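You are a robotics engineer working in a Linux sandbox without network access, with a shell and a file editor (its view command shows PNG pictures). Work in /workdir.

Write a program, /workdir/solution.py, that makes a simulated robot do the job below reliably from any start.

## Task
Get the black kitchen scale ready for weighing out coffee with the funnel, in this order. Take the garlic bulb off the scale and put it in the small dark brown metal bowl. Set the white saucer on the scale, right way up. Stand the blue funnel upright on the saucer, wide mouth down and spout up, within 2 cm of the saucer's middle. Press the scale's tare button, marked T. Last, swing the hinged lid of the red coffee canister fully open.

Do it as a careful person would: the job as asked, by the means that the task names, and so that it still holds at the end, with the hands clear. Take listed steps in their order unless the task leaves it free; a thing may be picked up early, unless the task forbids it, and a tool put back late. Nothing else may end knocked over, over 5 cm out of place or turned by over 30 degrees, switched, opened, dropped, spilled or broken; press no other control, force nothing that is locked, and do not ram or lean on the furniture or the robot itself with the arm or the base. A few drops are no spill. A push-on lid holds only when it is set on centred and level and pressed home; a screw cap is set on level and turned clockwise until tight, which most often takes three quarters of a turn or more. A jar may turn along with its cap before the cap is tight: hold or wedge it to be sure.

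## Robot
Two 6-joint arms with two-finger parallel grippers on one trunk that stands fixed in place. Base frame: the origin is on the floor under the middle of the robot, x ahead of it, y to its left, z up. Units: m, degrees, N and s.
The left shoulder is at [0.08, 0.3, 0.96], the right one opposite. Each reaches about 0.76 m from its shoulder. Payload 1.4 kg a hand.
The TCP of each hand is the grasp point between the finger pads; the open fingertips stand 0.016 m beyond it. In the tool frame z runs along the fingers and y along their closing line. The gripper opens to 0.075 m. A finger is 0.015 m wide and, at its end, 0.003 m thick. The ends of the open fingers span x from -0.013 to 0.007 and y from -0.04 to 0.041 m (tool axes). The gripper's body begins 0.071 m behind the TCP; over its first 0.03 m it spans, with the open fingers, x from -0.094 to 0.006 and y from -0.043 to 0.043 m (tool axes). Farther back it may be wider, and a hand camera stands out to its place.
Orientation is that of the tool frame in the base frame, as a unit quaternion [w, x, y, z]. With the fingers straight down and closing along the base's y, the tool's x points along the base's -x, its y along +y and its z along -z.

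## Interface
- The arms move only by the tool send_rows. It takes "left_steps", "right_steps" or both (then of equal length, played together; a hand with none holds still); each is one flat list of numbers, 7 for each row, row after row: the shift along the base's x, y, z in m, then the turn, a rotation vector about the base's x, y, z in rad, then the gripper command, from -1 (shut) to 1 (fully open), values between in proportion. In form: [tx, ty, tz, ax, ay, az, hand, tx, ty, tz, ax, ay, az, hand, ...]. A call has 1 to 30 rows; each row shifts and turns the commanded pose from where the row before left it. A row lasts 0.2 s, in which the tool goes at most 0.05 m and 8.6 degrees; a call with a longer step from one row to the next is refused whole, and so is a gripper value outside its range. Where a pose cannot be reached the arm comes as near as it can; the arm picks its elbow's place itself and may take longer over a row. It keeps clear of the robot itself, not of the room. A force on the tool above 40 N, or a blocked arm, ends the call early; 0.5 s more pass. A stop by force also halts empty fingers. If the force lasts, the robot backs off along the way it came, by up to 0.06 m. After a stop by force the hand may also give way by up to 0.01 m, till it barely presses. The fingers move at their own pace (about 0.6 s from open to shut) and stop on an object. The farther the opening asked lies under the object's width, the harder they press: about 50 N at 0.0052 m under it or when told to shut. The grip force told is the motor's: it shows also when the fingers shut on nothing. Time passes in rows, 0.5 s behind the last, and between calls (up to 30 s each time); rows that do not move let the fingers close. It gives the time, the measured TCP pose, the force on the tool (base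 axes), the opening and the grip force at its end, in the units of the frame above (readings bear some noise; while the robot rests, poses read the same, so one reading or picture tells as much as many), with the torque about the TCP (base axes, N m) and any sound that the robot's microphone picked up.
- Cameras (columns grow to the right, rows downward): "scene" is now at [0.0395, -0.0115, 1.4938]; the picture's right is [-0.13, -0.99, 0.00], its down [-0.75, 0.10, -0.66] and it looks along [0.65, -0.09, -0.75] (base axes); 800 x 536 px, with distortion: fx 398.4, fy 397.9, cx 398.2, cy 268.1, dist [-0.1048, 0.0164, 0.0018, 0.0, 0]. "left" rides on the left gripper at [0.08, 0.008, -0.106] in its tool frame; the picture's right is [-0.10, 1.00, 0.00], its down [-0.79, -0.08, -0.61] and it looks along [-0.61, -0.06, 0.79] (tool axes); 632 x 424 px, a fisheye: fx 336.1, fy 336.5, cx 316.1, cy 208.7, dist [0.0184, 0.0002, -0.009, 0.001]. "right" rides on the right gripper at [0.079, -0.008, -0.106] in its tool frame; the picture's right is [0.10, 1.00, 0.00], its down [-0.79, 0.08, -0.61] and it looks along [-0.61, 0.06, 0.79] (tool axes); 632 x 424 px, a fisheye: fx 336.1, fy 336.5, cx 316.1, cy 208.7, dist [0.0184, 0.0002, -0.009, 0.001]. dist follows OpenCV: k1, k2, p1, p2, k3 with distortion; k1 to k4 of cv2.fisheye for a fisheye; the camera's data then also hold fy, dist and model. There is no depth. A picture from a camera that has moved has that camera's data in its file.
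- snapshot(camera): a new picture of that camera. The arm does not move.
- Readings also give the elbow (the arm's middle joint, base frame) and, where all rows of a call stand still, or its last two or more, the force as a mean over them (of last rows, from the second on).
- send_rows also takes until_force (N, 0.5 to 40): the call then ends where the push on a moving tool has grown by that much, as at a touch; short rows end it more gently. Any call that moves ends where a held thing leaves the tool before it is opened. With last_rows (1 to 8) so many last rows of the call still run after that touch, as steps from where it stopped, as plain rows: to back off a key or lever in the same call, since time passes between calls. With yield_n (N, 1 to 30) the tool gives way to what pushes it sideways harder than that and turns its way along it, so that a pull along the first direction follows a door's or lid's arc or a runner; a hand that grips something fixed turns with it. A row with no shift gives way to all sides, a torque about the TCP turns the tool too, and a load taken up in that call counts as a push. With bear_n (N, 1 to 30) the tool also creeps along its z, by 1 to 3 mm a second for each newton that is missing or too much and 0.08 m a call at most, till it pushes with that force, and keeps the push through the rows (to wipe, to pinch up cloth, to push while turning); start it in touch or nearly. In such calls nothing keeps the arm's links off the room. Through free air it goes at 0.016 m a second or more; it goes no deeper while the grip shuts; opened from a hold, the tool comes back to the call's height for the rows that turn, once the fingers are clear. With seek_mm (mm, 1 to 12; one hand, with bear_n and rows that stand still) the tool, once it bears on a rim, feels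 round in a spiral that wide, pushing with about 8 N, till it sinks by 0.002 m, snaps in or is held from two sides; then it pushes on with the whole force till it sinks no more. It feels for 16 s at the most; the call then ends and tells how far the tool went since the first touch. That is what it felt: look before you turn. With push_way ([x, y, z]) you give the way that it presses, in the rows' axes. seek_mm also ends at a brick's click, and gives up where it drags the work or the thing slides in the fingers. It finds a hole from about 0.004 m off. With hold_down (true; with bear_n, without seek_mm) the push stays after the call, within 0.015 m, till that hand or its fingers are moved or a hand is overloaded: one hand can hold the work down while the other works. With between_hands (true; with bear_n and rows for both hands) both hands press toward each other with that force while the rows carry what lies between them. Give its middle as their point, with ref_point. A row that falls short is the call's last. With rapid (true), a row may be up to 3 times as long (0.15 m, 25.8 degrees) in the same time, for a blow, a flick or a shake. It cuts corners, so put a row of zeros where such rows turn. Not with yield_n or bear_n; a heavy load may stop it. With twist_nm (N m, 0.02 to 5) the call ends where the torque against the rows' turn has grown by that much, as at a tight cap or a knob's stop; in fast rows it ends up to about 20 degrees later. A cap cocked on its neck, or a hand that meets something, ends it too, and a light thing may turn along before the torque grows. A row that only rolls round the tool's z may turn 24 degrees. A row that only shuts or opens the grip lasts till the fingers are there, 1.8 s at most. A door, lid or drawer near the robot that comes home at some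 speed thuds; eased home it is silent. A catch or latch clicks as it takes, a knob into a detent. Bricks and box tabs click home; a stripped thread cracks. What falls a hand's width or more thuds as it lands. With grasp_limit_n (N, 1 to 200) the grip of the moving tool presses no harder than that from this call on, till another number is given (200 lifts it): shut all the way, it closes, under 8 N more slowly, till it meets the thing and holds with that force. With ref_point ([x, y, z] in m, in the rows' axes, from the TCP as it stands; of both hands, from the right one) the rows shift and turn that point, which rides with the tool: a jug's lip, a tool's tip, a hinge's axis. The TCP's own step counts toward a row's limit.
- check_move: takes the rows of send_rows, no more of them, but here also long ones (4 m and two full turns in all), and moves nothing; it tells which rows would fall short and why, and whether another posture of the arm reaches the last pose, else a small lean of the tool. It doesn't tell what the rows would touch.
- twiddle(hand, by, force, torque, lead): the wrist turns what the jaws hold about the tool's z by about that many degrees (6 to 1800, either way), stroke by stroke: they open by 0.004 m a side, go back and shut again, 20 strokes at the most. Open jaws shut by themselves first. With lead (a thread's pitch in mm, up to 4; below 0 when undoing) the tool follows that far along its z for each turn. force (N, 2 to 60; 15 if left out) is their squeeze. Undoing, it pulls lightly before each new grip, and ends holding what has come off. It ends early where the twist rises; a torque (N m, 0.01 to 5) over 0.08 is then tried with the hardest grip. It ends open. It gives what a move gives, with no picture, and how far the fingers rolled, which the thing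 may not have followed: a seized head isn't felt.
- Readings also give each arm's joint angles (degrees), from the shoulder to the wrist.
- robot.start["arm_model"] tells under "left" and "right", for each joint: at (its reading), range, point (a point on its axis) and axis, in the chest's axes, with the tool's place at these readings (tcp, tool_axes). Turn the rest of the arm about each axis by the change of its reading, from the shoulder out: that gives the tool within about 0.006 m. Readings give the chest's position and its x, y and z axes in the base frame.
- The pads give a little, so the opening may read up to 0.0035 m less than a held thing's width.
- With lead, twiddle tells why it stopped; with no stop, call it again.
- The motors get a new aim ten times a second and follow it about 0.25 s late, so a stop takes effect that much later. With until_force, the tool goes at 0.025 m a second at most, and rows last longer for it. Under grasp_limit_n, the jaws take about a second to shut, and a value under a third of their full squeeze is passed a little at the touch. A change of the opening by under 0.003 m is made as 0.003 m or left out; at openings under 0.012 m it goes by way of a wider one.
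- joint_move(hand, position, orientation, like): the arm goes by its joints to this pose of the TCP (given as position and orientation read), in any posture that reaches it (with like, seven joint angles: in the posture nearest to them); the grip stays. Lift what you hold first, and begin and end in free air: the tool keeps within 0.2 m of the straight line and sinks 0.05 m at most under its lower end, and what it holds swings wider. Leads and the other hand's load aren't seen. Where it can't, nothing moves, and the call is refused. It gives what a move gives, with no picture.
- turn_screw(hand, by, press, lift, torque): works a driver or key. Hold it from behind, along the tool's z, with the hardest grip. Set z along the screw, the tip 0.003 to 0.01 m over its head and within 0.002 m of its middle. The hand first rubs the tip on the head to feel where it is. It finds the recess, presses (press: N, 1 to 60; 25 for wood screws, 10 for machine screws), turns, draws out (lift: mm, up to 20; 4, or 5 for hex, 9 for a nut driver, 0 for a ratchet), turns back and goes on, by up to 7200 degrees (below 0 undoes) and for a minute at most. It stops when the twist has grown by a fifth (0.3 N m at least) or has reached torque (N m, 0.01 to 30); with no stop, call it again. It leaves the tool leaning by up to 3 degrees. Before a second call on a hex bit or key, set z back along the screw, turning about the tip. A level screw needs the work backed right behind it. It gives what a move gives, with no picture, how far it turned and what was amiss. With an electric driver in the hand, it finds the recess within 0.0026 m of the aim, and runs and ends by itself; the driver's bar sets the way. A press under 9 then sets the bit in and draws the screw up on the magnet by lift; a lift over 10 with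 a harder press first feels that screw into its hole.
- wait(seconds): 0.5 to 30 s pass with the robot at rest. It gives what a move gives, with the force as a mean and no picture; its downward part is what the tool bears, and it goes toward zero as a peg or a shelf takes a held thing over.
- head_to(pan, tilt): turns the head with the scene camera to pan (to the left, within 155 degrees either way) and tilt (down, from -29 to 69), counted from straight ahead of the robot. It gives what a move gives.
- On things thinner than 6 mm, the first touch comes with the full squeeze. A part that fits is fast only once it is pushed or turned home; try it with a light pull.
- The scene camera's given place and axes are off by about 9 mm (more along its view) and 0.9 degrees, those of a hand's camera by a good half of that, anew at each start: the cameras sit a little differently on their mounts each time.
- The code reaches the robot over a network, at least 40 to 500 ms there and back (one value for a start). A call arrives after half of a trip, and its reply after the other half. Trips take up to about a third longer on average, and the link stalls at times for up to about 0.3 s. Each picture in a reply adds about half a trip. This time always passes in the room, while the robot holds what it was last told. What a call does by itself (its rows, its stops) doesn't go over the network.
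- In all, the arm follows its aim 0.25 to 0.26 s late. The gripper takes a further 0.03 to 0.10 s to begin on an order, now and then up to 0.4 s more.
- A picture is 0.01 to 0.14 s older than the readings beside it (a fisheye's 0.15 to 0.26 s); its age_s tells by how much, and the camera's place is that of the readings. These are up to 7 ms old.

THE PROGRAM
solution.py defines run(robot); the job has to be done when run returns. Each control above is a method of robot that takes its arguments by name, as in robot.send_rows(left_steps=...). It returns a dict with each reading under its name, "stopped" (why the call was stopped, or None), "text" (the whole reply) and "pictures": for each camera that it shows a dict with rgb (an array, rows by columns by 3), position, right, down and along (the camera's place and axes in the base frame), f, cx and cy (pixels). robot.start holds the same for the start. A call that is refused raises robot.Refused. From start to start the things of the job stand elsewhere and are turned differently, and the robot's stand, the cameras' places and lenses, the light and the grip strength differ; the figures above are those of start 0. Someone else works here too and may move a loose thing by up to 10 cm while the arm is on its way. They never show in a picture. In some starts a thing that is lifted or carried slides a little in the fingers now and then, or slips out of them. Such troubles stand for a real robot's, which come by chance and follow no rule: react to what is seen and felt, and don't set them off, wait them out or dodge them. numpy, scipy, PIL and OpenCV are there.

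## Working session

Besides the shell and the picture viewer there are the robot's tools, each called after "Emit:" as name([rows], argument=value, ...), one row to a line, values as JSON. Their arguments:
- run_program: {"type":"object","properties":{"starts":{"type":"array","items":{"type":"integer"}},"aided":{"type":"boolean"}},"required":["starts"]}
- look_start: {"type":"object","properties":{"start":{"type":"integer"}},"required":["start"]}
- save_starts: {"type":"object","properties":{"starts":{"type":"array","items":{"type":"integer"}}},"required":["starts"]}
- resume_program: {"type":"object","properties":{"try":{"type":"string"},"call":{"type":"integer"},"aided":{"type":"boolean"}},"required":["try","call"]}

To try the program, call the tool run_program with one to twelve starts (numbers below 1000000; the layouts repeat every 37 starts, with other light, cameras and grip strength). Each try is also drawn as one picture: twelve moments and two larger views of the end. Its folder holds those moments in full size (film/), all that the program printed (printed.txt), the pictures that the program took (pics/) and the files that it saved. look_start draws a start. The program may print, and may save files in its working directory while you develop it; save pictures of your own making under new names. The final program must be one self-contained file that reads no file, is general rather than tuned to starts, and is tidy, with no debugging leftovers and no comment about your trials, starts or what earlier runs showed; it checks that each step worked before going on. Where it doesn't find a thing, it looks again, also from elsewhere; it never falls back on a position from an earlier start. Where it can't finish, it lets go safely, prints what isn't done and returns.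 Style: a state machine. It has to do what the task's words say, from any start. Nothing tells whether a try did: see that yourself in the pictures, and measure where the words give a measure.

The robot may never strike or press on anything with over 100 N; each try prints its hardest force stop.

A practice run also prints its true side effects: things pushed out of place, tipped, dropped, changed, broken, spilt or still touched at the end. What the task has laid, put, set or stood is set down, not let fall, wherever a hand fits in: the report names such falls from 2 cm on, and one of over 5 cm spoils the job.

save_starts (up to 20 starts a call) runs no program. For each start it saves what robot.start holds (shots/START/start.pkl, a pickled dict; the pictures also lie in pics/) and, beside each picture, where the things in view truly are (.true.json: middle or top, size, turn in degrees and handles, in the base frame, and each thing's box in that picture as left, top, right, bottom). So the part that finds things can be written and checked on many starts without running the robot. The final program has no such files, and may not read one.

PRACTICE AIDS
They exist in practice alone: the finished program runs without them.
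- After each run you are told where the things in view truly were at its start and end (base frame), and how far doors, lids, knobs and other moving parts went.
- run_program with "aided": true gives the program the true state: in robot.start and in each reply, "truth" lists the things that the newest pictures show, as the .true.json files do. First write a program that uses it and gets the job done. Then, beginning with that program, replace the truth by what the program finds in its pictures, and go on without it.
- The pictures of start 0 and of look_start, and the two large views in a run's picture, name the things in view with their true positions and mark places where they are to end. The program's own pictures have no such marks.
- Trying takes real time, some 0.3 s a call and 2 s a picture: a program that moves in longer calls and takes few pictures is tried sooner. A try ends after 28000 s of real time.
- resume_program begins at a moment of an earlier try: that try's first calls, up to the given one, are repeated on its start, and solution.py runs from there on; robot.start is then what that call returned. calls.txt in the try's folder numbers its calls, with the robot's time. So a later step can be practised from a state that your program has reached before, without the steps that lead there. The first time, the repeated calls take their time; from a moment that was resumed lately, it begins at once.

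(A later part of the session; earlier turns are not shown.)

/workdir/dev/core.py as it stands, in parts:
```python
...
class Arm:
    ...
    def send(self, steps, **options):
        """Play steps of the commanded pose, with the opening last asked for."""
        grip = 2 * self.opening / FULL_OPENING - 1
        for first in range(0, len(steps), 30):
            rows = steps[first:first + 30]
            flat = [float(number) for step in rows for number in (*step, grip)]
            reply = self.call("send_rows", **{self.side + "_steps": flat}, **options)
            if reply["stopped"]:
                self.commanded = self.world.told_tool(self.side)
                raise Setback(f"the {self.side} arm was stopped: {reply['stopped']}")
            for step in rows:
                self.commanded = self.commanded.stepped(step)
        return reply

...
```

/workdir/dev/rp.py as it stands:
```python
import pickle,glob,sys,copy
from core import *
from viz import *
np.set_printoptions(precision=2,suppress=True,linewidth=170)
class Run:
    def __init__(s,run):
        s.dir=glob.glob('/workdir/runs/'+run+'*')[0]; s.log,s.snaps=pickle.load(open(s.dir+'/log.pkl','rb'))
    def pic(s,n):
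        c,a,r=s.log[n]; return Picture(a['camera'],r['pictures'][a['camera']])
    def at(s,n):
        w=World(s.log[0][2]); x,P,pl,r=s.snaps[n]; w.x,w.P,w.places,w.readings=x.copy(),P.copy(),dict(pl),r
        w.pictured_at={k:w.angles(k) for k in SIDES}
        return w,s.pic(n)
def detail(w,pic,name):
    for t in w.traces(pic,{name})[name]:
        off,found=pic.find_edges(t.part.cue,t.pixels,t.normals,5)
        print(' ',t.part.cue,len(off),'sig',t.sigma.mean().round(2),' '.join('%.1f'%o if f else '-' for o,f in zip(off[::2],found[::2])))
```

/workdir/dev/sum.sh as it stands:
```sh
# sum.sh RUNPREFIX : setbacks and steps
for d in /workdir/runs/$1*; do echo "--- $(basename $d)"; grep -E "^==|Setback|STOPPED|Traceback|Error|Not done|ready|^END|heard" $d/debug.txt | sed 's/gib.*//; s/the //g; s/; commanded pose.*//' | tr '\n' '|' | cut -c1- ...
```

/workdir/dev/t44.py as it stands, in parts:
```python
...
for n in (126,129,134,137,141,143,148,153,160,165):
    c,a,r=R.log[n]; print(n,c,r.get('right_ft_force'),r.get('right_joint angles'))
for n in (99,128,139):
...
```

Emit:
run_program(starts=[31,32,30,103,109,115,125,133], aided=true)

```text
start 31: the program ran to its end; ended at 500 s after 367 calls; force stops 0; side effects: none; picture: runs/031_start31/film.png
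truly, at the start (base frame, m): garlic middle [0.64, -0.088, 0.936], turned 77.0 degrees; copper bowl middle [0.468, -0.268, 0.93], turned -70.0 degrees; saucer middle [0.496, 0.136, 0.911], turned 177.0 degrees; kitchen scale pan top [0.598, -0.05, 0.918], turned -90.0 degrees; funnel middle [0.634, -0.219, 0.962], turned -90.0 degrees; kitchen scale tare button middle [0.494, -0.105, 0.919], slid to -0.0 (shut 0.0, open 0.002); coffee canister lid middle [0.658, 0.15, 0.989], turned to -0.0 degrees (shut 0.0, open 105.0); front right gas knob middle [0.56, 0.5, 0.919], turned to 0.0 degrees (shut 0.0, open 180.0); silicone pot grip middle [0.35, -0.592, 1.051], turned -90.0 degrees; back right gas knob middle [0.56, 0.563, 0.919], turned to 0.0 degrees (shut 0.0, open 180.0); kitchen scale middle [0.58, -0.05, 0.909], turned -90.0 degrees; utensil unit top drawer middle [0.644, -0.265, 0.719], slid to 0.0 (shut 0.0, open 0.43); matches box middle [0.68, -0.39, 0.915], turned -90.0 degrees; coffee canister middle [0.66, 0.15, 0.942], turned -90.0 degrees; back middle gas knob middle [0.56, 0.625, 0.919], turned to 0.0 degrees (shut 0.0, open 180.0); silicone pot grip middle [0.35, -0.676, 1.051], turned -90.0 degrees
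truly, at the end (base frame, m): garlic middle [0.465, -0.359, 0.923], turned 49.0 degrees; copper bowl middle [0.467, -0.36, 0.93], turned -70.0 degrees; saucer middle [0.602, -0.056, 0.929], turned 164.0 degrees; funnel middle [0.604, -0.066, 1.001], turned -75.0 degrees; kitchen scale tare button middle [0.494, -0.105, 0.919], slid to -0.0 (shut 0.0, open 0.002); coffee canister lid middle [0.713, 0.141, 1.03], turned to 105.0 degrees (shut 0.0, open 105.0); silicone pot grip middle [0.35, -0.592, 1.051], turned -90.0 degrees; oven function knob middle [0.391, -0.628, 1.18], turned to 0.0 degrees (shut 0.0, open 120.0); silicone pot grip middle [0.35, -0.676, 1.051], turned -90.0 degrees; front right gas knob middle [0.56, 0.5, 0.919], turned to 0.0 degrees (shut 0.0, open 180.0); back right gas knob middle [0.56, 0.563, 0.919], turned to 0.0 degrees (shut 0.0, open 180.0)
truly, parts that move: kitchen scale tare button slides from 0 (shut) to 2 (open) mm: -0 at the start, -0 to 2 on the way, -0 at the end; coffee canister lid turns from 0 (shut) to 105 (open) degrees: -0 at the start, -0 to 105 on the way, 105 at the end; front right gas knob turns from 0 (shut) to 180 (open) degrees: 0 at the start, 0 to 0 on the way, 0 at the end; back right gas knob turns from 0 (shut) to 180 (open) degrees: 0 at the start, 0 to 0 on the way, 0 at the end; utensil unit top drawer slides from 0 (shut) to 430 (open) mm: 0 at the start, 0 to 0 on the way, 0 at the end; back middle gas knob turns from 0 (shut) to 180 (open) degrees: 0 at the start, 0 to 0 on the way, 0 at the end; oven function knob turns from 0 (shut) to 120 (open) degrees: 0 at the start, 0 to 0 on the way, 0 at the end; kettle whistle turns from 0 (shut) to 70 (open) degrees: -0 at the start, -0 to -0 on the way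, -0 at the end

start 32: the program ran to its end; ended at 498 s after 318 calls; force stops 0; side effects: none; picture: runs/031_start32/film.png
truly, at the start (base frame, m): garlic middle [0.624, -0.051, 0.936], turned 13.0 degrees; copper bowl middle [0.509, -0.189, 0.93], turned -70.0 degrees; saucer middle [0.469, 0.222, 0.911], turned -29.0 degrees; kitchen scale pan top [0.598, 0.0, 0.918], turned -90.0 degrees; funnel middle [0.584, -0.334, 0.962], turned -90.0 degrees; kitchen scale tare button middle [0.494, -0.055, 0.919], slid to -0.0 (shut 0.0, open 0.002); coffee canister lid middle [0.658, 0.2, 0.989], turned to -0.0 degrees (shut 0.0, open 105.0); silicone pot grip middle [0.35, -0.542, 1.051], turned -90.0 degrees; front right gas knob middle [0.56, 0.55, 0.919], turned to 0.0 degrees (shut 0.0, open 180.0); coffee canister middle [0.66, 0.2, 0.942], turned -90.0 degrees; matches box middle [0.68, -0.34, 0.915], turned -90.0 degrees; utensil unit top drawer middle [0.644, -0.215, 0.719], slid to 0.0 (shut 0.0, open 0.43); back right gas knob middle [0.56, 0.613, 0.919], turned to 0.0 degrees (shut 0.0, open 180.0); kitchen scale middle [0.58, 0.0, 0.909], turned -90.0 degrees; printed tea towel middle [0.35, -0.732, 0.968], its own corners [[0.34, -0.674, 0.824], [0.345, -0.783, 0.823], [0.353, -0.786, 0.862], [0.359, -0.675, 0.859]], 6% lying open
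truly, at the end (base frame, m): garlic middle [0.51, -0.189, 0.923], turned -4.0 degrees; copper bowl middle [0.509, -0.19, 0.93], turned -68.0 degrees; saucer middle [0.597, -0.006, 0.929], turned -45.0 degrees; funnel middle [0.603, -0.016, 1.0], turned -59.0 degrees; kitchen scale tare button middle [0.494, -0.055, 0.919], slid to -0.0 (shut 0.0, open 0.002); coffee canister lid middle [0.714, 0.199, 1.03], turned to 105.0 degrees (shut 0.0, open 105.0); silicone pot grip middle [0.35, -0.542, 1.051], turned -90.0 degrees; oven function knob middle [0.391, -0.577, 1.18], turned to 0.0 degrees (shut 0.0, open 120.0); silicone pot grip middle [0.35, -0.626, 1.051], turned -90.0 degrees; front right gas knob middle [0.56, 0.55, 0.919], turned to 0.0 degrees (shut 0.0, open 180.0); strainer middle [0.6, -0.423, 1.291], turned -90.0 degrees; coffee canister middle [0.66, 0.199, 0.942], turned -90.0 degrees; printed tea towel middle [0.35, -0.732, 0.968], its own corners [[0.34, -0.674, 0.824], [0.345, -0.783, 0.823], [0.353, -0.786, 0.862], [0.359, -0.675, 0.859]], 6% lying open
truly, parts that move: kitchen scale tare button slides from 0 (shut) to 2 (open) mm: -0 at the start, -0 to 2 on the way, -0 at the end; coffee canister lid turns from 0 (shut) to 105 (open) degrees: -0 at the start, -0 to 105 on the way, 105 at the end; front right gas knob turns from 0 (shut) to 180 (open) degrees: 0 at the start, 0 to 0 on the way, 0 at the end; utensil unit top drawer slides from 0 (shut) to 430 (open) mm: 0 at the start, 0 to 0 on the way, 0 at the end; back right gas knob turns from 0 (shut) to 180 (open) degrees: 0 at the start, 0 to 0 on the way, 0 at the end; oven function knob turns from 0 (shut) to 120 (open) degrees: 0 at the start, 0 to 0 on the way, 0 at the end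; kettle whistle turns from 0 (shut) to 70 (open) degrees: -0 at the start, -0 to -0 on the way, -0 at the end

start 30: the program ran to its end; ended at 531 s after 382 calls; force stops 0; side effects: none; picture: runs/031_start30/film.png
truly, at the start (base frame, m): garlic middle [0.552, -0.022, 0.936], turned 140.0 degrees; copper bowl middle [0.479, -0.175, 0.93], turned 142.0 degrees; saucer middle [0.48, 0.193, 0.911], turned -87.0 degrees; kitchen scale pan top [0.598, 0.0, 0.918], turned -90.0 degrees; funnel middle [0.622, -0.219, 0.962], turned -90.0 degrees; kitchen scale tare button middle [0.494, -0.055, 0.919], slid to -0.0 (shut 0.0, open 0.002); coffee canister lid middle [0.658, 0.2, 0.989], turned to -0.0 degrees (shut 0.0, open 105.0); silicone pot grip middle [0.35, -0.542, 1.051], turned -90.0 degrees; front right gas knob middle [0.56, 0.55, 0.919], turned to 0.0 degrees (shut 0.0, open 180.0); silicone pot grip middle [0.35, -0.626, 1.051], turned -90.0 degrees; coffee canister middle [0.66, 0.2, 0.942], turned -90.0 degrees; matches box middle [0.68, -0.34, 0.915], turned -90.0 degrees; utensil unit top drawer middle [0.644, -0.215, 0.719], slid to 0.0 (shut 0.0, open 0.43); back right gas knob middle [0.56, 0.613, 0.919], turned to 0.0 degrees (shut 0.0, open 180.0); kitchen scale middle [0.58, 0.0, 0.909], turned -90.0 degrees; printed tea towel middle [0.35, -0.732, 0.968], its own corners [[0.34, -0.674, 0.824], [0.345, -0.783, 0.823], [0.353, -0.786, 0.862], [0.359, -0.675, 0.859]], 6% lying open
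truly, at the end (base frame, m): garlic middle [0.536, -0.146, 0.924], turned 145.0 degrees; copper bowl middle [0.544, -0.15, 0.93], turned 146.0 degrees; saucer middle [0.597, -0.002, 0.929], turned -118.0 degrees; kitchen scale pan top [0.598, 0.0, 0.918], turned -90.0 degrees; funnel middle [0.601, -0.01, 1.001], turned -75.0 degrees; kitchen scale tare button middle [0.494, -0.055, 0.919], slid to -0.0 (shut 0.0, open 0.002); coffee canister lid middle [0.715, 0.199, 1.03], turned to 105.0 degrees (shut 0.0, open 105.0); silicone pot grip middle [0.35, -0.542, 1.051], turned -90.0 degrees; silicone pot grip middle [0.35, -0.626, 1.051], turned -90.0 degrees; oven function knob middle [0.391, -0.577, 1.18], turned to 0.0 degrees (shut 0.0, open 120.0); front right gas knob middle [0.56, 0.55, 0.919], turned to 0.0 degrees (shut 0.0, open 180.0); strainer middle [0.6, -0.423, 1.291], turned -90.0 degrees
truly, parts that move: kitchen scale tare button slides from 0 (shut) to 2 (open) mm: -0 at the start, -0 to 2 on the way, -0 at the end; coffee canister lid turns from 0 (shut) to 105 (open) degrees: -0 at the start, -0 to 105 on the way, 105 at the end; front right gas knob turns from 0 (shut) to 180 (open) degrees: 0 at the start, 0 to 0 on the way, 0 at the end; utensil unit top drawer slides from 0 (shut) to 430 (open) mm: 0 at the start, 0 to 0 on the way, 0 at the end; back right gas knob turns from 0 (shut) to 180 (open) degrees: 0 at the start, 0 to 0 on the way, 0 at the end; oven function knob turns from 0 (shut) to 120 (open) degrees: 0 at the start, 0 to 0 on the way, 0 at the end; kettle whistle turns from 0 (shut) to 70 (open) degrees: -0 at the start, -0 to -0 on the way, -0 at the end

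start 103: the program ran to its end; ended at 618 s after 365 calls; force stops 0; side effects: none; picture: runs/031_start103/film.png
truly, at the start (base frame, m): garlic middle [0.61, 0.11, 0.936], turned 107.0 degrees; copper bowl middle [0.45, -0.166, 0.93], turned 59.0 degrees; saucer middle [0.513, 0.246, 0.911], turned 4.0 degrees; kitchen scale pan top [0.598, 0.05, 0.918], turned -90.0 degrees; funnel middle [0.604, -0.145, 0.962], turned -90.0 degrees; kitchen scale tare button middle [0.494, -0.005, 0.919], slid to -0.0 (shut 0.0, open 0.002); coffee canister lid middle [0.658, 0.25, 0.989], turned to -0.0 degrees (shut 0.0, open 105.0); silicone pot grip middle [0.35, -0.492, 1.051], turned -90.0 degrees; silicone pot grip middle [0.35, -0.575, 1.051], turned -90.0 degrees; coffee canister middle [0.66, 0.25, 0.942], turned -90.0 degrees; kitchen scale middle [0.58, 0.05, 0.909], turned -90.0 degrees; matches box middle [0.68, -0.29, 0.915], turned -90.0 degrees; oven function knob middle [0.391, -0.527, 1.18], turned to 0.0 degrees (shut 0.0, open 120.0); printed tea towel middle [0.35, -0.682, 0.968], its own corners [[0.34, -0.624, 0.824], [0.345, -0.733, 0.823], [0.353, -0.736, 0.862], [0.359, -0.625, 0.859]], 6% lying open; front right gas knob middle [0.56, 0.6, 0.919], turned to 0.0 degrees (shut 0.0, open 180.0); utensil unit top drawer middle [0.644, -0.165, 0.719], slid to 0.0 (shut 0.0, open 0.43)
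truly, at the end (base frame, m): garlic middle [0.447, -0.163, 0.924], turned 81.0 degrees; copper bowl middle [0.45, -0.167, 0.93], turned 59.0 degrees; saucer middle [0.598, 0.048, 0.929], turned -13.0 degrees; kitchen scale pan top [0.598, 0.05, 0.918], turned -90.0 degrees; funnel middle [0.597, 0.04, 1.001], turned -94.0 degrees; kitchen scale tare button middle [0.494, -0.005, 0.919], slid to -0.0 (shut 0.0, open 0.002); coffee canister lid middle [0.716, 0.246, 1.03], turned to 105.0 degrees (shut 0.0, open 105.0); silicone pot grip middle [0.35, -0.492, 1.051], turned -90.0 degrees; silicone pot grip middle [0.35, -0.575, 1.051], turned -90.0 degrees; oven function knob middle [0.391, -0.527, 1.18], turned to 0.0 degrees (shut 0.0, open 120.0); printed tea towel middle [0.35, -0.682, 0.968], its own corners [[0.34, -0.624, 0.824], [0.345, -0.733, 0.823], [0.353, -0.736, 0.862], [0.359, -0.625, 0.859]], 6% lying open; strainer middle [0.6, -0.373, 1.291], turned -90.0 degrees
truly, parts that move: kitchen scale tare button slides from 0 (shut) to 2 (open) mm: -0 at the start, -0 to 2 on the way, -0 at the end; coffee canister lid turns from 0 (shut) to 105 (open) degrees: -0 at the start, -0 to 105 on the way, 105 at the end; oven function knob turns from 0 (shut) to 120 (open) degrees: 0 at the start, 0 to 0 on the way, 0 at the end; front right gas knob turns from 0 (shut) to 180 (open) degrees: 0 at the start, 0 to 0 on the way, 0 at the end; utensil unit top drawer slides from 0 (shut) to 430 (open) mm: 0 at the start, 0 to 0 on the way, 0 at the end; oven door turns from 0 (shut) to 88 (open) degrees: -0 at the start, -0 to -0 on the way, -0 at the end; back right gas knob turns from 0 (shut) to 180 (open) degrees: 0 at the start, 0 to 0 on the way, 0 at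 the end; kettle whistle turns from 0 (shut) to 70 (open) degrees: -0 at the start, -0 to -0 on the way, -0 at the end

start 109: the program ran to its end; ended at 553 s after 389 calls; force stops 0; side effects: none; picture: runs/031_start109/film.png
truly, at the start (base frame, m): garlic middle [0.535, 0.025, 0.936], turned 75.0 degrees; copper bowl middle [0.499, -0.178, 0.93], turned 78.0 degrees; saucer middle [0.534, 0.232, 0.911], turned 177.0 degrees; kitchen scale pan top [0.598, 0.05, 0.918], turned -90.0 degrees; funnel middle [0.643, -0.175, 0.962], turned -90.0 degrees; kitchen scale tare button middle [0.494, -0.005, 0.919], slid to -0.0 (shut 0.0, open 0.002); coffee canister lid middle [0.658, 0.25, 0.989], turned to -0.0 degrees (shut 0.0, open 105.0); silicone pot grip middle [0.35, -0.492, 1.051], turned -90.0 degrees; coffee canister middle [0.66, 0.25, 0.942], turned -90.0 degrees; kitchen scale middle [0.58, 0.05, 0.909], turned -90.0 degrees; matches box middle [0.68, -0.29, 0.915], turned -90.0 degrees; printed tea towel middle [0.35, -0.682, 0.968], its own corners [[0.34, -0.624, 0.824], [0.345, -0.733, 0.823], [0.353, -0.736, 0.862], [0.359, -0.625, 0.859]], 6% lying open; front right gas knob middle [0.56, 0.6, 0.919], turned to 0.0 degrees (shut 0.0, open 180.0); utensil unit top drawer middle [0.644, -0.165, 0.719], slid to 0.0 (shut 0.0, open 0.43); oven door middle [0.408, -0.697, 0.888], turned to -0.0 degrees (shut 0.0, open 88.0); back right gas knob middle [0.56, 0.663, 0.919], turned to 0.0 degrees (shut 0.0, open 180.0)
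truly, at the end (base frame, m): garlic middle [0.497, -0.178, 0.923], turned 56.0 degrees; copper bowl middle [0.498, -0.18, 0.93], turned 82.0 degrees; saucer middle [0.598, 0.047, 0.929], turned -171.0 degrees; kitchen scale pan top [0.598, 0.05, 0.918], turned -90.0 degrees; funnel middle [0.597, 0.037, 1.001], turned -95.0 degrees; kitchen scale tare button middle [0.494, -0.005, 0.919], slid to -0.0 (shut 0.0, open 0.002); coffee canister lid middle [0.719, 0.25, 1.03], turned to 105.0 degrees (shut 0.0, open 105.0); silicone pot grip middle [0.35, -0.492, 1.051], turned -90.0 degrees; silicone pot grip middle [0.35, -0.575, 1.051], turned -90.0 degrees; oven function knob middle [0.391, -0.527, 1.18], turned to 0.0 degrees (shut 0.0, open 120.0); printed tea towel middle [0.35, -0.682, 0.968], its own corners [[0.34, -0.624, 0.824], [0.345, -0.733, 0.823], [0.353, -0.736, 0.862], [0.359, -0.625, 0.859]], 6% lying open; strainer middle [0.6, -0.373, 1.291], turned -90.0 degrees; coffee canister middle [0.664, 0.251, 0.942], turned -91.0 degrees; kitchen scale middle [0.58, 0.05, 0.909], turned -90.0 degrees
truly, parts that move: kitchen scale tare button slides from 0 (shut) to 2 (open) mm: -0 at the start, -0 to 1.9 on the way, -0 at the end; coffee canister lid turns from 0 (shut) to 105 (open) degrees: -0 at the start, -0 to 105 on the way, 105 at the end; front right gas knob turns from 0 (shut) to 180 (open) degrees: 0 at the start, 0 to 0 on the way, 0 at the end; utensil unit top drawer slides from 0 (shut) to 430 (open) mm: 0 at the start, 0 to 0 on the way, 0 at the end; oven door turns from 0 (shut) to 88 (open) degrees: -0 at the start, -0 to -0 on the way, -0 at the end; back right gas knob turns from 0 (shut) to 180 (open) degrees: 0 at the start,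 0 to 0 on the way, 0 at the end; oven function knob turns from 0 (shut) to 120 (open) degrees: 0 at the start, 0 to 0 on the way, 0 at the end; utensil unit second drawer slides from 0 (shut) to 430 (open) mm: 0 at the start, 0 to 0 on the way, 0 at the end

start 115: the program ran to its end; ended at 432 s after 315 calls; force stops 0; side effects: none; picture: runs/031_start115/film.png
truly, at the start (base frame, m): garlic middle [0.559, 0.024, 0.936], turned -76.0 degrees; copper bowl middle [0.501, -0.187, 0.93], turned 1.0 degrees; saucer middle [0.526, 0.243, 0.911], turned 99.0 degrees; kitchen scale pan top [0.598, 0.05, 0.918], turned -90.0 degrees; funnel middle [0.623, -0.161, 0.962], turned -90.0 degrees; kitchen scale tare button middle [0.494, -0.005, 0.919], slid to -0.0 (shut 0.0, open 0.002); coffee canister lid middle [0.658, 0.25, 0.989], turned to -0.0 degrees (shut 0.0, open 105.0); silicone pot grip middle [0.35, -0.492, 1.051], turned -90.0 degrees; silicone pot grip middle [0.35, -0.575, 1.051], turned -90.0 degrees; coffee canister middle [0.66, 0.25, 0.942], turned -90.0 degrees; kitchen scale middle [0.58, 0.05, 0.909], turned -90.0 degrees; matches box middle [0.68, -0.29, 0.915], turned -90.0 degrees; oven function knob middle [0.391, -0.527, 1.18], turned to 0.0 degrees (shut 0.0, open 120.0); front right gas knob middle [0.56, 0.6, 0.919], turned to 0.0 degrees (shut 0.0, open 180.0); printed tea towel middle [0.35, -0.682, 0.968], its own corners [[0.34, -0.624, 0.824], [0.345, -0.733, 0.823], [0.353, -0.736, 0.862], [0.359, -0.625, 0.859]], 6% lying open; utensil unit top drawer middle [0.644, -0.165, 0.719], slid to 0.0 (shut 0.0, open 0.43)
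truly, at the end (base frame, m): garlic middle [0.499, -0.192, 0.924], turned -106.0 degrees; copper bowl middle [0.501, -0.187, 0.93], turned 3.0 degrees; saucer middle [0.598, 0.046, 0.929], turned 83.0 degrees; kitchen scale pan top [0.598, 0.05, 0.918], turned -90.0 degrees; funnel middle [0.596, 0.036, 1.0], turned -103.0 degrees; kitchen scale tare button middle [0.494, -0.005, 0.919], slid to -0.0 (shut 0.0, open 0.002); coffee canister lid middle [0.713, 0.246, 1.03], turned to 105.0 degrees (shut 0.0, open 105.0); silicone pot grip middle [0.35, -0.492, 1.051], turned -90.0 degrees; silicone pot grip middle [0.35, -0.575, 1.051], turned -90.0 degrees; oven function knob middle [0.391, -0.527, 1.18], turned to 0.0 degrees (shut 0.0, open 120.0); printed tea towel middle [0.35, -0.682, 0.968], its own corners [[0.34, -0.624, 0.824], [0.345, -0.733, 0.823], [0.353, -0.736, 0.862], [0.359, -0.625, 0.859]], 6% lying open; strainer middle [0.6, -0.373, 1.291], turned -90.0 degrees
truly, parts that move: kitchen scale tare button slides from 0 (shut) to 2 (open) mm: -0 at the start, -0 to 2 on the way, -0 at the end; coffee canister lid turns from 0 (shut) to 105 (open) degrees: -0 at the start, -0 to 105 on the way, 105 at the end; oven function knob turns from 0 (shut) to 120 (open) degrees: 0 at the start, 0 to 0 on the way, 0 at the end; front right gas knob turns from 0 (shut) to 180 (open) degrees: 0 at the start, 0 to 0 on the way, 0 at the end; utensil unit top drawer slides from 0 (shut) to 430 (open) mm: 0 at the start, 0 to 0 on the way, 0 at the end; oven door turns from 0 (shut) to 88 (open) degrees: -0 at the start, -0 to -0 on the way, -0 at the end; utensil unit second drawer slides from 0 (shut) to 430 (open) mm: 0 at the start, 0 to 0 on the way, 0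 at the end; back right gas knob turns from 0 (shut) to 180 (open) degrees: 0 at the start, 0 to 0 on the way, 0 at the end

start 125: the program ran to its end; ended at 496 s after 249 calls; force stops 0; side effects: copper bowl was pushed out of place; picture: runs/031_start125/film.png
truly, at the start (base frame, m): garlic middle [0.587, -0.009, 0.936], turned 164.0 degrees; copper bowl middle [0.508, -0.176, 0.93], turned 108.0 degrees; saucer middle [0.501, 0.32, 0.911], turned 92.0 degrees; kitchen scale pan top [0.598, 0.05, 0.918], turned -90.0 degrees; funnel middle [0.647, -0.151, 0.962], turned -90.0 degrees; kitchen scale tare button middle [0.494, -0.005, 0.919], slid to -0.0 (shut 0.0, open 0.002); coffee canister lid middle [0.658, 0.25, 0.989], turned to -0.0 degrees (shut 0.0, open 105.0); silicone pot grip middle [0.35, -0.492, 1.051], turned -90.0 degrees; silicone pot grip middle [0.35, -0.575, 1.051], turned -90.0 degrees; coffee canister middle [0.66, 0.25, 0.942], turned -90.0 degrees; kitchen scale middle [0.58, 0.05, 0.909], turned -90.0 degrees; matches box middle [0.68, -0.29, 0.915], turned -90.0 degrees; oven function knob middle [0.391, -0.527, 1.18], turned to 0.0 degrees (shut 0.0, open 120.0); printed tea towel middle [0.35, -0.682, 0.968], its own corners [[0.34, -0.624, 0.824], [0.345, -0.733, 0.823], [0.353, -0.736, 0.862], [0.359, -0.625, 0.859]], 6% lying open; front right gas knob middle [0.56, 0.6, 0.919], turned to 0.0 degrees (shut 0.0, open 180.0); utensil unit top drawer middle [0.644, -0.165, 0.719], slid to 0.0 (shut 0.0, open 0.43)
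truly, at the end (base frame, m): garlic middle [0.543, -0.223, 0.924], turned 135.0 degrees; copper bowl middle [0.548, -0.223, 0.93], turned 106.0 degrees; saucer middle [0.597, 0.046, 0.929], turned 67.0 degrees; kitchen scale pan top [0.598, 0.05, 0.918], turned -90.0 degrees; funnel middle [0.647, -0.151, 0.962], turned -90.0 degrees; kitchen scale tare button middle [0.494, -0.005, 0.919], slid to -0.0 (shut 0.0, open 0.002); coffee canister lid middle [0.658, 0.25, 0.989], turned to -0.0 degrees (shut 0.0, open 105.0); silicone pot grip middle [0.35, -0.492, 1.051], turned -90.0 degrees; silicone pot grip middle [0.35, -0.575, 1.051], turned -90.0 degrees; oven function knob middle [0.391, -0.527, 1.18], turned to 0.0 degrees (shut 0.0, open 120.0); printed tea towel middle [0.35, -0.682, 0.968], its own corners [[0.34, -0.624, 0.824], [0.345, -0.733, 0.823], [0.353, -0.736, 0.862], [0.359, -0.625, 0.859]], 6% lying open; strainer middle [0.6, -0.373, 1.291], turned -90.0 degrees; coffee canister middle [0.66, 0.25, 0.942], turned -90.0 degrees
truly, parts that move: kitchen scale tare button slides from 0 (shut) to 2 (open) mm: -0 at the start, -0 to -0 on the way, -0 at the end; coffee canister lid turns from 0 (shut) to 105 (open) degrees: -0 at the start, -0 to -0 on the way, -0 at the end; oven function knob turns from 0 (shut) to 120 (open) degrees: 0 at the start, 0 to 0 on the way, 0 at the end; front right gas knob turns from 0 (shut) to 180 (open) degrees: 0 at the start, 0 to 0 on the way, 0 at the end; utensil unit top drawer slides from 0 (shut) to 430 (open) mm: 0 at the start, 0 to 0 on the way, 0 at the end; oven door turns from 0 (shut) to 88 (open) degrees: -0 at the start, -0 to -0 on the way, -0 at the end; utensil unit second drawer slides from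 0 (shut) to 430 (open) mm: 0 at the start, 0 to 0 on the way, 0 at the end; back right gas knob turns from 0 (shut) to 180 (open) degrees: 0 at the start, 0 to 0 on the way, 0 at the end

start 133: the program ran to its end; ended at 531 s after 336 calls; force stops 0; side effects: none; picture: runs/031_start133/film.png
truly, at the start (base frame, m): garlic middle [0.547, 0.085, 0.936], turned 26.0 degrees; copper bowl middle [0.453, -0.234, 0.93], turned -51.0 degrees; saucer middle [0.514, 0.377, 0.911], turned 17.0 degrees; kitchen scale pan top [0.598, 0.1, 0.918], turned -90.0 degrees; funnel middle [0.672, -0.11, 0.962], turned -90.0 degrees; kitchen scale tare button middle [0.494, 0.045, 0.919], slid to -0.0 (shut 0.0, open 0.002); coffee canister lid middle [0.658, 0.3, 0.989], turned to -0.0 degrees (shut 0.0, open 105.0); silicone pot grip middle [0.35, -0.442, 1.051], turned -90.0 degrees; silicone pot grip middle [0.35, -0.525, 1.051], turned -90.0 degrees; kitchen scale middle [0.58, 0.1, 0.909], turned -90.0 degrees; coffee canister middle [0.66, 0.3, 0.942], turned -90.0 degrees; matches box middle [0.68, -0.24, 0.915], turned -90.0 degrees; oven function knob middle [0.391, -0.477, 1.18], turned to 0.0 degrees (shut 0.0, open 120.0); printed tea towel middle [0.35, -0.632, 0.968], its own corners [[0.34, -0.574, 0.824], [0.345, -0.683, 0.823], [0.353, -0.686, 0.862], [0.359, -0.575, 0.859]], 6% lying open; utensil unit top drawer middle [0.644, -0.115, 0.719], slid to 0.0 (shut 0.0, open 0.43); oven door middle [0.408, -0.647, 0.888], turned to -0.0 degrees (shut 0.0, open 88.0)
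truly, at the end (base frame, m): garlic middle [0.454, -0.233, 0.923], turned -17.0 degrees; copper bowl middle [0.453, -0.235, 0.93], turned -51.0 degrees; saucer middle [0.598, 0.096, 0.929], turned -5.0 degrees; funnel middle [0.602, 0.084, 1.0], turned -70.0 degrees; kitchen scale tare button middle [0.494, 0.045, 0.919], slid to -0.0 (shut 0.0, open 0.002); coffee canister lid middle [0.714, 0.3, 1.03], turned to 105.0 degrees (shut 0.0, open 105.0); silicone pot grip middle [0.35, -0.442, 1.051], turned -90.0 degrees; silicone pot grip middle [0.35, -0.525, 1.051], turned -90.0 degrees; oven function knob middle [0.391, -0.477, 1.18], turned to 0.0 degrees (shut 0.0, open 120.0); printed tea towel middle [0.35, -0.632, 0.968], its own corners [[0.34, -0.574, 0.824], [0.345, -0.683, 0.823], [0.353, -0.686, 0.862], [0.359, -0.575, 0.859]], 6% lying open; kitchen scale middle [0.58, 0.1, 0.909], turned -90.0 degrees; oven door middle [0.408, -0.647, 0.888], turned to -0.0 degrees (shut 0.0, open 88.0); strainer middle [0.6, -0.323, 1.291], turned -90.0 degrees; coffee canister middle [0.66, 0.3, 0.942], turned -91.0 degrees
truly, parts that move: kitchen scale tare button slides from 0 (shut) to 2 (open) mm: -0 at the start, -0 to 2 on the way, -0 at the end; coffee canister lid turns from 0 (shut) to 105 (open) degrees: -0 at the start, -0 to 105 on the way, 105 at the end; oven function knob turns from 0 (shut) to 120 (open) degrees: 0 at the start, 0 to 0 on the way, 0 at the end; utensil unit top drawer slides from 0 (shut) to 430 (open) mm: 0 at the start, 0 to 0 on the way, 0 at the end; oven door turns from 0 (shut) to 88 (open) degrees: -0 at the start, -0 to -0 on the way, -0 at the end; front right gas knob turns from 0 (shut) to 180 (open) degrees: 0 at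 the start, 0 to 0 on the way, 0 at the end; back right gas knob turns from 0 (shut) to 180 (open) degrees: 0 at the start, 0 to 0 on the way, 0 at the end; kettle whistle turns from 0 (shut) to 70 (open) degrees: -0 at the start, -0 to -0 on the way, -0 at the end
```

```bash
cd /workdir && sh dev/sum.sh 031 600
```

```text
--- 031_start103
== garlic in bowl |== garlic in bowl |== saucer on scale |== funnel on saucer |== scale tared | #184 heard click| #188 heard click|== lid's catch undone |== lid's catch undone |== canister back in its place |== lid fully open |The scale is ready and canister is open.|END 365 617.6|

--- 031_start109
== garlic in bowl | #27 STOPPED stopped in row 5 (right hand): held thing left tool|Setback: right arm was stopped: stopped in row 5 (right hand): held thing left tool|== garlic in bowl |== saucer on scale | #103 STOPPED stopped in row 5 (left hand): held thing left tool|Setback: left arm was stopped: stopped in row 5 (left hand): held thing left tool|== saucer on scale |== funnel on saucer |== scale tared | #207 heard click|== lid's catch undone |== lid's catch undone |== canister back in its place |== lid fully open |The scale is ready and canister is open.|END 389 552.9|

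--- 031_start115
== garlic in bowl |== saucer on scale |== funnel on saucer |== scale tared | #140 heard click|== lid's catch undone |== lid's catch undone |== canister back in its place |== lid fully open |The scale is ready and canister is open.|END 315 432.0|

--- 031_start125
== garlic in bowl |Setback: bowl is not where it was.|== saucer on scale |== funnel on saucer |Setback: right hand has missed funnel.|== funnel on saucer |Setback: right hand has missed funnel.|== funnel on saucer |Setback: right hand has missed funnel.|== funnel on saucer |Setback: right hand has missed funnel.|== funnel on saucer |Setback: right hand has missed funnel.|== funnel on saucer |Setback: right hand has missed funnel.|== funnel on saucer |Setback: right hand has missed funnel.|== funnel on saucer |Setback: right hand has missed funnel.|Not done: funnel on saucer; scale tared; lid's

--- 031_start133
== garlic in bowl |== saucer on scale |Setback: saucer is not where it was.|== saucer on scale |== funnel on saucer |== scale tared | #160 heard click|== lid's catch undone |== lid's catch undone |== canister back in its place |== lid fully open |The scale is ready and canister is open.|END 336 530.6|

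--- 031_start30
== garlic in bowl |Setback: bowl is not where it was.|== saucer on scale | #90 STOPPED stopped in row 5 (left hand): held thing left tool|Setback: left arm was stopped: stopped in row 5 (left hand): held thing left tool|== saucer on scale |== funnel on saucer |Setback: right arm has no free way.|== scale tared | #204 heard click|== lid's catch undone |== lid's catch undone |== canister back in its place |== lid fully open |The scale is ready and canister is open.|END 382 530.4|

--- 031_start31
== garlic in bowl | #31 STOPPED stopped in row 4 (right hand): held thing left tool|Setback: right arm was stopped: stopped in row 4 (right hand): held thing left tool|== garlic in bowl |== saucer on scale |== funnel on saucer |== scale tared | #186 heard click|== lid's catch undone |== lid's catch undone |== canister back in its place |== lid fully open |The scale is ready and canister is open.|END 367 500.4|

--- 031_start32
== garlic in bowl |== saucer on scale |== funnel on saucer |== scale tared | #147 heard click|== lid's catch undone |== lid's catch undone |== canister back in its place |== lid fully open |The scale is ready and canister is open.|END 318 497.1|
```

```bash
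cd /workdir && grep -A34 -m1 "== the funnel" runs/031_start125/debug.txt | sed 's/ can+([^ ]* [^ ]* [^ ]*//; s/ sau+([^)]*)//; s/ sca+([^)]*)//; s/ lid+[^ ]*//' | cut -c1-140; cd dev; python3 - <<'E'
from rp import *
R=Run('031_start125'); last=None
for n,(c,a,r) in enumerate(R.log):
    t=r.get('truth')
    if not t: continue
    t=t['things'] if isinstance(t,dict) else t
    for o in t:
        if o['name']=='copper bowl' and (last is None or np.abs(np.array(o['centre'])-last).max()>0.003): print(n,o['centre']); last=np.array(o['centre'])
E
```

```text
== the funnel on the saucer gib True zero False
 #117 look right  sca+ bow+(-1 -1 1) 
 #118 t203 r -> (581 -149 1029) h5 t65 r0 via1 err [ -4.  -2. -44.] 0.6deg lead [ 4.  2. 44.] w49.6
 #120 look right  can+ fun+(-0 -0 -0) bow+(-1 -1 1) 
 #121 look right  can+ fun+(-0 -0 -0) bow+(-1 -1 1) 
 #122 look right  can+ fun+(-0 -0 -0) bow+(-1 -0 1) 
 #123 look right  can+ fun+(-0 -0 -0) bow+(-1 -0 1) 
 #124 grip 0.0746 0.2 0.0 18.1
Setback: the right hand has missed the funnel.
 #126 t217 r -> (578 -150 987) h6 t64 r1  err [ -0.  -1. -34.] 0.7deg lead [ 0.  1. 35.] w0.0
 #127 t220 r -> (510 -157 984) h6 t65 r1  err [  1.  -2. -45.] 0.8deg lead [-0.  3. 45.] w0.0
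 #128 t223 r -> (230 -300 1050) h0 t22 r0 via1 err [  2.  -1. -43.] 0.4deg lead [-2.  1. 43.] w0.0
 #129 grip 0.0746 0.1 0.0745 0.1
 #132 look scene  sca+ fun+(0 -0 -0) bow+(-1 -0 1) 
== the funnel on the saucer gib True zero False
 #133 look right  sca+ bow+(-1 -1 1) 
 #134 t239 r -> (580 -149 1029) h5 t65 r0 via1 err [ -2.  -3. -42.] 0.4deg lead [ 2.  3. 43.] w50.3
 #136 look right  can+ fun+(0 -0 -0) bow+(-1 -0 1) 
 #137 look right  can+ fun+(0 -0 -0) bow+(-1 -0 1) 
 #138 look right  can+ fun+(0 -0 -0) bow+(-1 -0 1) 
 #139 look right  can+ fun+(0 -0 -0) bow+(-1 -0 1) 
 #140 grip 0.0746 0.2 0.0 45.8
Setback: the right hand has missed the funnel.
 #142 t253 r -> (580 -151 989) h5 t65 r1  err [  1.  -1. -35.] 0.6deg lead [-1.  1. 35.] w0.0
 #143 t255 r -> (514 -158 986) h5 t65 r1  err [  0.  -1. -45.] 0.9deg lead [ 0.  2. 45.] w0.0
 #144 t259 r -> (230 -300 1050) h0 t22 r0 via1 err [ -0.  -1. -45.] 0.7deg lead [ 1.  1. 45.] w0.0
 #145 grip 0.0746 0.1 0.0745 0.1
 #148 look scene  sca+ fun+(0 -0 -0) bow+(-1 -0 1) 
== the funnel on the saucer gib True zero False
 #149 look right  sca+ bow+(-1 -0 1) 
 #150 t275 r -> (580 -148 1029) h5 t65 r0 via1 err [ -3.  -4. -41.] 0.6deg lead [ 3.  4. 41.] w50.5
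 #152 look right  can+ fun+(0 -0 -0) bow+(-1 -0 1) 
 #153 look right  can+ fun+(0 -0 -0) bow+(-1 -0 1) 
 #154 look right  can+ fun+(0 -0 -0) bow+(-1 -0 1) 
 #155 look right  can+ fun+(0 -0 -0) bow+(-1 -0 1) 
0 [0.508, -0.176, 0.93]
7 [0.576, -0.21, 0.93]
69 [0.548, -0.222, 0.93]
```

```bash
cd /workdir && sed -n 1,75p runs/031_start125/debug.txt | grep -v "^ #[0-9]* look" | cut -c1-130
```

```text
 #1 t2 l -> (230 300 1050) h0 t22 r0 via1 err [ 4. -1.  0.] 0.3deg lead [-4.  1. -0.] w75.0
 #2 t5 r -> (230 -300 1050) h0 t22 r0 via1 err [3. 0. 2.] 0.5deg lead [-3. -0. -2.] w75.0
 #5 search canister True 0.5s  can+(7 -9 0)y-3/0
 #5 search scale True 0.7s  sca+(0 0 -1)
 #5 search saucer True 1.4s  sau+(3 1 -0)
 #5 search funnel True 0.6s  fun+(-2 0 0)
 #5 search bowl True 0.4s  bow+(-0 -0 -0)
 #5 search garlic True 0.3s  gar+(3 -0 -0)
== the garlic in the bowl gib False zero False
 #7 t20 r -> (553 -41 992) h28 t44 r0 via1 err [-3. -3.  1.] 0.7deg lead [ 3.  4. -1.] w75.0
 #10 t24 r -> (567 -33 974) h28 t44 r0  err [-0.  1.  1.] 0.4deg lead [ 4.  3. -2.] w75.0
 #13 t29 r -> (583 -25 956) h28 t44 r-0  err [ 0.  1. -0.] 0.3deg lead [ 3.  2. -2.] w75.0
 #17 t35 r -> (600 -14 938) h28 t44 r-0  err [1. 3. 3.] 0.6deg lead [ 2. -1. -5.] w75.0
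 #18 t36 r -> (600 -14 938) h28 t44 r-0  err [1. 1. 1.] 0.2deg lead [ 1. -3. -6.] w75.0
 #19 t37 r -> (600 -14 938) h28 t44 r-0  err [-0.  0. -3.] 0.3deg lead [ 1. -3. -4.] w75.0
 #20 t38 r -> (600 -14 938) h28 t44 r-0  err [ 1.  1. -2.] 0.3deg lead [ 0. -3. -1.] w75.0
 #24 t44 r -> (600 -14 938) h28 t44 r-0  err [ 1.  1. -3.] 0.2deg lead [-0. -4.  1.] w75.0
 #25 t45 r -> (600 -14 938) h28 t44 r-0  err [ 0.  0. -2.] 0.2deg lead [-0. -4.  4.] w75.0
 #26 t47 r -> (600 -14 938) h28 t44 r-0  err [-0. -0. -2.] 0.1deg lead [-0. -4.  6.] w75.0
 #27 t48 r -> (600 -14 938) h28 t44 r-0  err [-0. -0. -2.] 0.1deg lead [ 0. -4.  8.] w75.0
 #28 grip 0.075 0.1 0.0457 15.8
 #31 t55 r -> (599 -17 967) h28 t44 r-0  err [-1. -1.  1.] 0.2deg lead [ 2. -0.  7.] w45.7
 #34 t61 r -> (517 -181 1004) h15 t22 r0 via1 err [4. 2. 0.] 0.3deg lead [-2. -2.  6.] w45.7
Setback: the bowl is not where it was.
 #39 t70 r -> (599 -17 967) h28 t44 r-0 via1 err [-3. -4.  9.] 0.7deg lead [ 1.  2. -3.] w45.7
 #49 search bowl True 0.6s  bow+(0 -1 1)
 #51 t91 r -> (576 -213 1004) h10 t27 r0 via1 err [-1.  4.  0.] 0.7deg lead [ 2. -2. -3.] w45.7
 #55 t97 r -> (576 -213 972) h10 t27 r0  err [ -1.  -0. -10.] 1.3deg lead [ 2. -2.  7.] w45.7
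 #56 t98 r -> (576 -213 972) h10 t27 r0  err [ 1.  0. -4.] 0.5deg lead [ 2. -2. 11.] w45.7
 #57 t99 r -> (576 -213 972) h10 t27 r0  err [ 0. -0.  2.] 0.2deg lead [ 1. -2.  9.] w45.7
 #58 t100 r -> (576 -213 972) h10 t27 r0  err [-0. -1.  1.] 0.2deg lead [ 2. -2.  8.] w45.7
 #61 t105 r -> (576 -213 941) h10 t22 r0  err [-1. -1. 10.] 1.3deg lead [ 2. -0. -2.] w45.7
 #62 t106 r -> (576 -213 941) h10 t22 r0  err [ 1. -1.  2.] 0.1deg lead [ 2.  0. -4.] w45.7
 #63 t108 r -> (576 -213 941) h10 t22 r0  err [-1.  1. -3.] 0.4deg lead [ 2. -1. -1.] w45.7
 #64 t109 r -> (576 -213 941) h10 t22 r0  err [ 0.  0. -1.] 0.3deg lead [ 2. -1. -0.] w45.7
 #65 grip 0.075 0.1 0.0568 0.0
 #66 t113 r -> (578 -212 1011) h10 t22 r1  err [  0.   0. -35.] 1.1deg lead [ 0. -0. 35.] w57.6
 #69 t119 r -> (230 -300 1050) h0 t22 r0 via1 err [  2.   1. -40.] 0.8deg lead [-2. -1. 39.] w57.6
 #70 grip 0.075 0.1 0.0746 0.0
 #73 search bowl True 0.4s  bow+(1 -2 -0)
== the saucer on the scale gib True zero True
 #75 t131 l -> (377 327 953) h-3 t58 r90 via1 err [-0.  0.  4.] 0.1deg lead [ 0. -0. -4.] w29.6
 #78 t135 l -> (400 326 944) h-3 t58 r90  err [-4.  0. -8.] 1.1deg lead [ 4. -1.  3.] w29.6
 #79 t136 l -> (400 326 944) h-3 t58 r90  err [ 1. -0.  0.] 0.3deg lead [ 3. -1.  3.] w29.6
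 #82 t140 l -> (424 325 935) h-3 t58 r90  err [-1. -0. -1.] 0.1deg lead [ 3. -0.  4.] w29.6
 #85 t144 l -> (447 323 927) h-3 t58 r90  err [0. 0. 1.] 0.3deg lead [ 3. -1.  3.] w29.6
 #88 grip 0.0049 36.3 0.0746 0.1
```

```bash
cd /workdir/dev && python3 - <<'E'
from rp import *
R=Run('031_start125')
r=R.log[66][2]; print([k for k in r]); print(r['text'][-900:]); print(r['stopped'])
print(R.log[64][2]['right_joint angles'], r['right_joint angles'])
import re,glob,os,collections
seen=collections.Counter()
for d in sorted(glob.glob('/workdir/runs/02[5-8]*')+glob.glob('/workdir/runs/031*')):
    if not os.path.exists(d+'/log.pkl'): continue
    log,_=pickle.load(open(d+'/log.pkl','rb'))
    for n,(c,a,r) in enumerate(log[1:],1):
        if c!='send_rows': continue
        for line in r['text'].split('\n'):
            key=line.split(':')[0]
            if key not in r and not line.startswith(('left joints','right joints')):
                k=re.sub(r'[-\d.]+','N',line)[:170]; seen[k]+=1
                if 'short' in line or 'reach' in line: print(os.path.basename(d),n,line[:200])
for k,v in seen.most_common(20): print(v,k)
E
```

```text
['stopped', 'text', 'clock', 'left_position', 'left_orientation', 'left_ft_force', 'left_torque', 'left_grip_width', 'left_gripper_force', 'left_joint angles', 'left_elbow', 'right_position', 'right_orientation', 'right_ft_force', 'right_torque', 'right_grip_width', 'right_gripper_force', 'right_joint angles', 'right_elbow', 'right hand out of reach, approached as far as the arm can', "right joints allow a turn about the tool's z of", 'chest position', 'chest axes', 'head pan, tilt', 'truth', 'pictures']
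: [0.191, -0.001, 0.982, -0.001]
left_ft_force: [-0.2, -0.3, 0.6]
left_torque: [0.04, -0.04, 0.01]
left_grip_width: 0.075
left_gripper_force: 0.0
left_joint angles: [0.1, -29.3, 0.0, 110.1, 77.2, 89.9, 0.2]
left_elbow: [-0.049, 0.3001, 1.19]
right_position: [0.5748, -0.2115, 0.9732]
right_orientation: [0.195, -0.091, 0.976, 0.027]
right_ft_force: [-3.7, -0.7, 1.1]
right_torque: [0.05, -0.06, 0.0]
right_grip_width: 0.0576
right_gripper_force: 0.0
right_joint angles: [9.3, 59.2, 0.0, 17.1, 81.1, 88.4, -1.1]
right_elbow: [0.303, -0.2601, 1.0949]
right hand out of reach, approached as far as the arm can: row 4 (row 4: the arm can't take that pose from this posture; short by 0.007 m and 0.0 degrees)
right joints allow a turn about the tool's z of: [120.0, -120.0]
chest position: [-0.0001, -0.0, 0.96]
chest axes: [[1.0, 0.0, 0.0], [0.0, 1.0, 0.0], [0.0, 0.0, 1.0]]
head pan, tilt: [-22.0, 48.0]
None
[9.3, 52.6, 0.0, 38.1, 68.2, 88.6, -1.1] [9.3, 59.2, 0.0, 17.1, 81.1, 88.4, -1.1]
```

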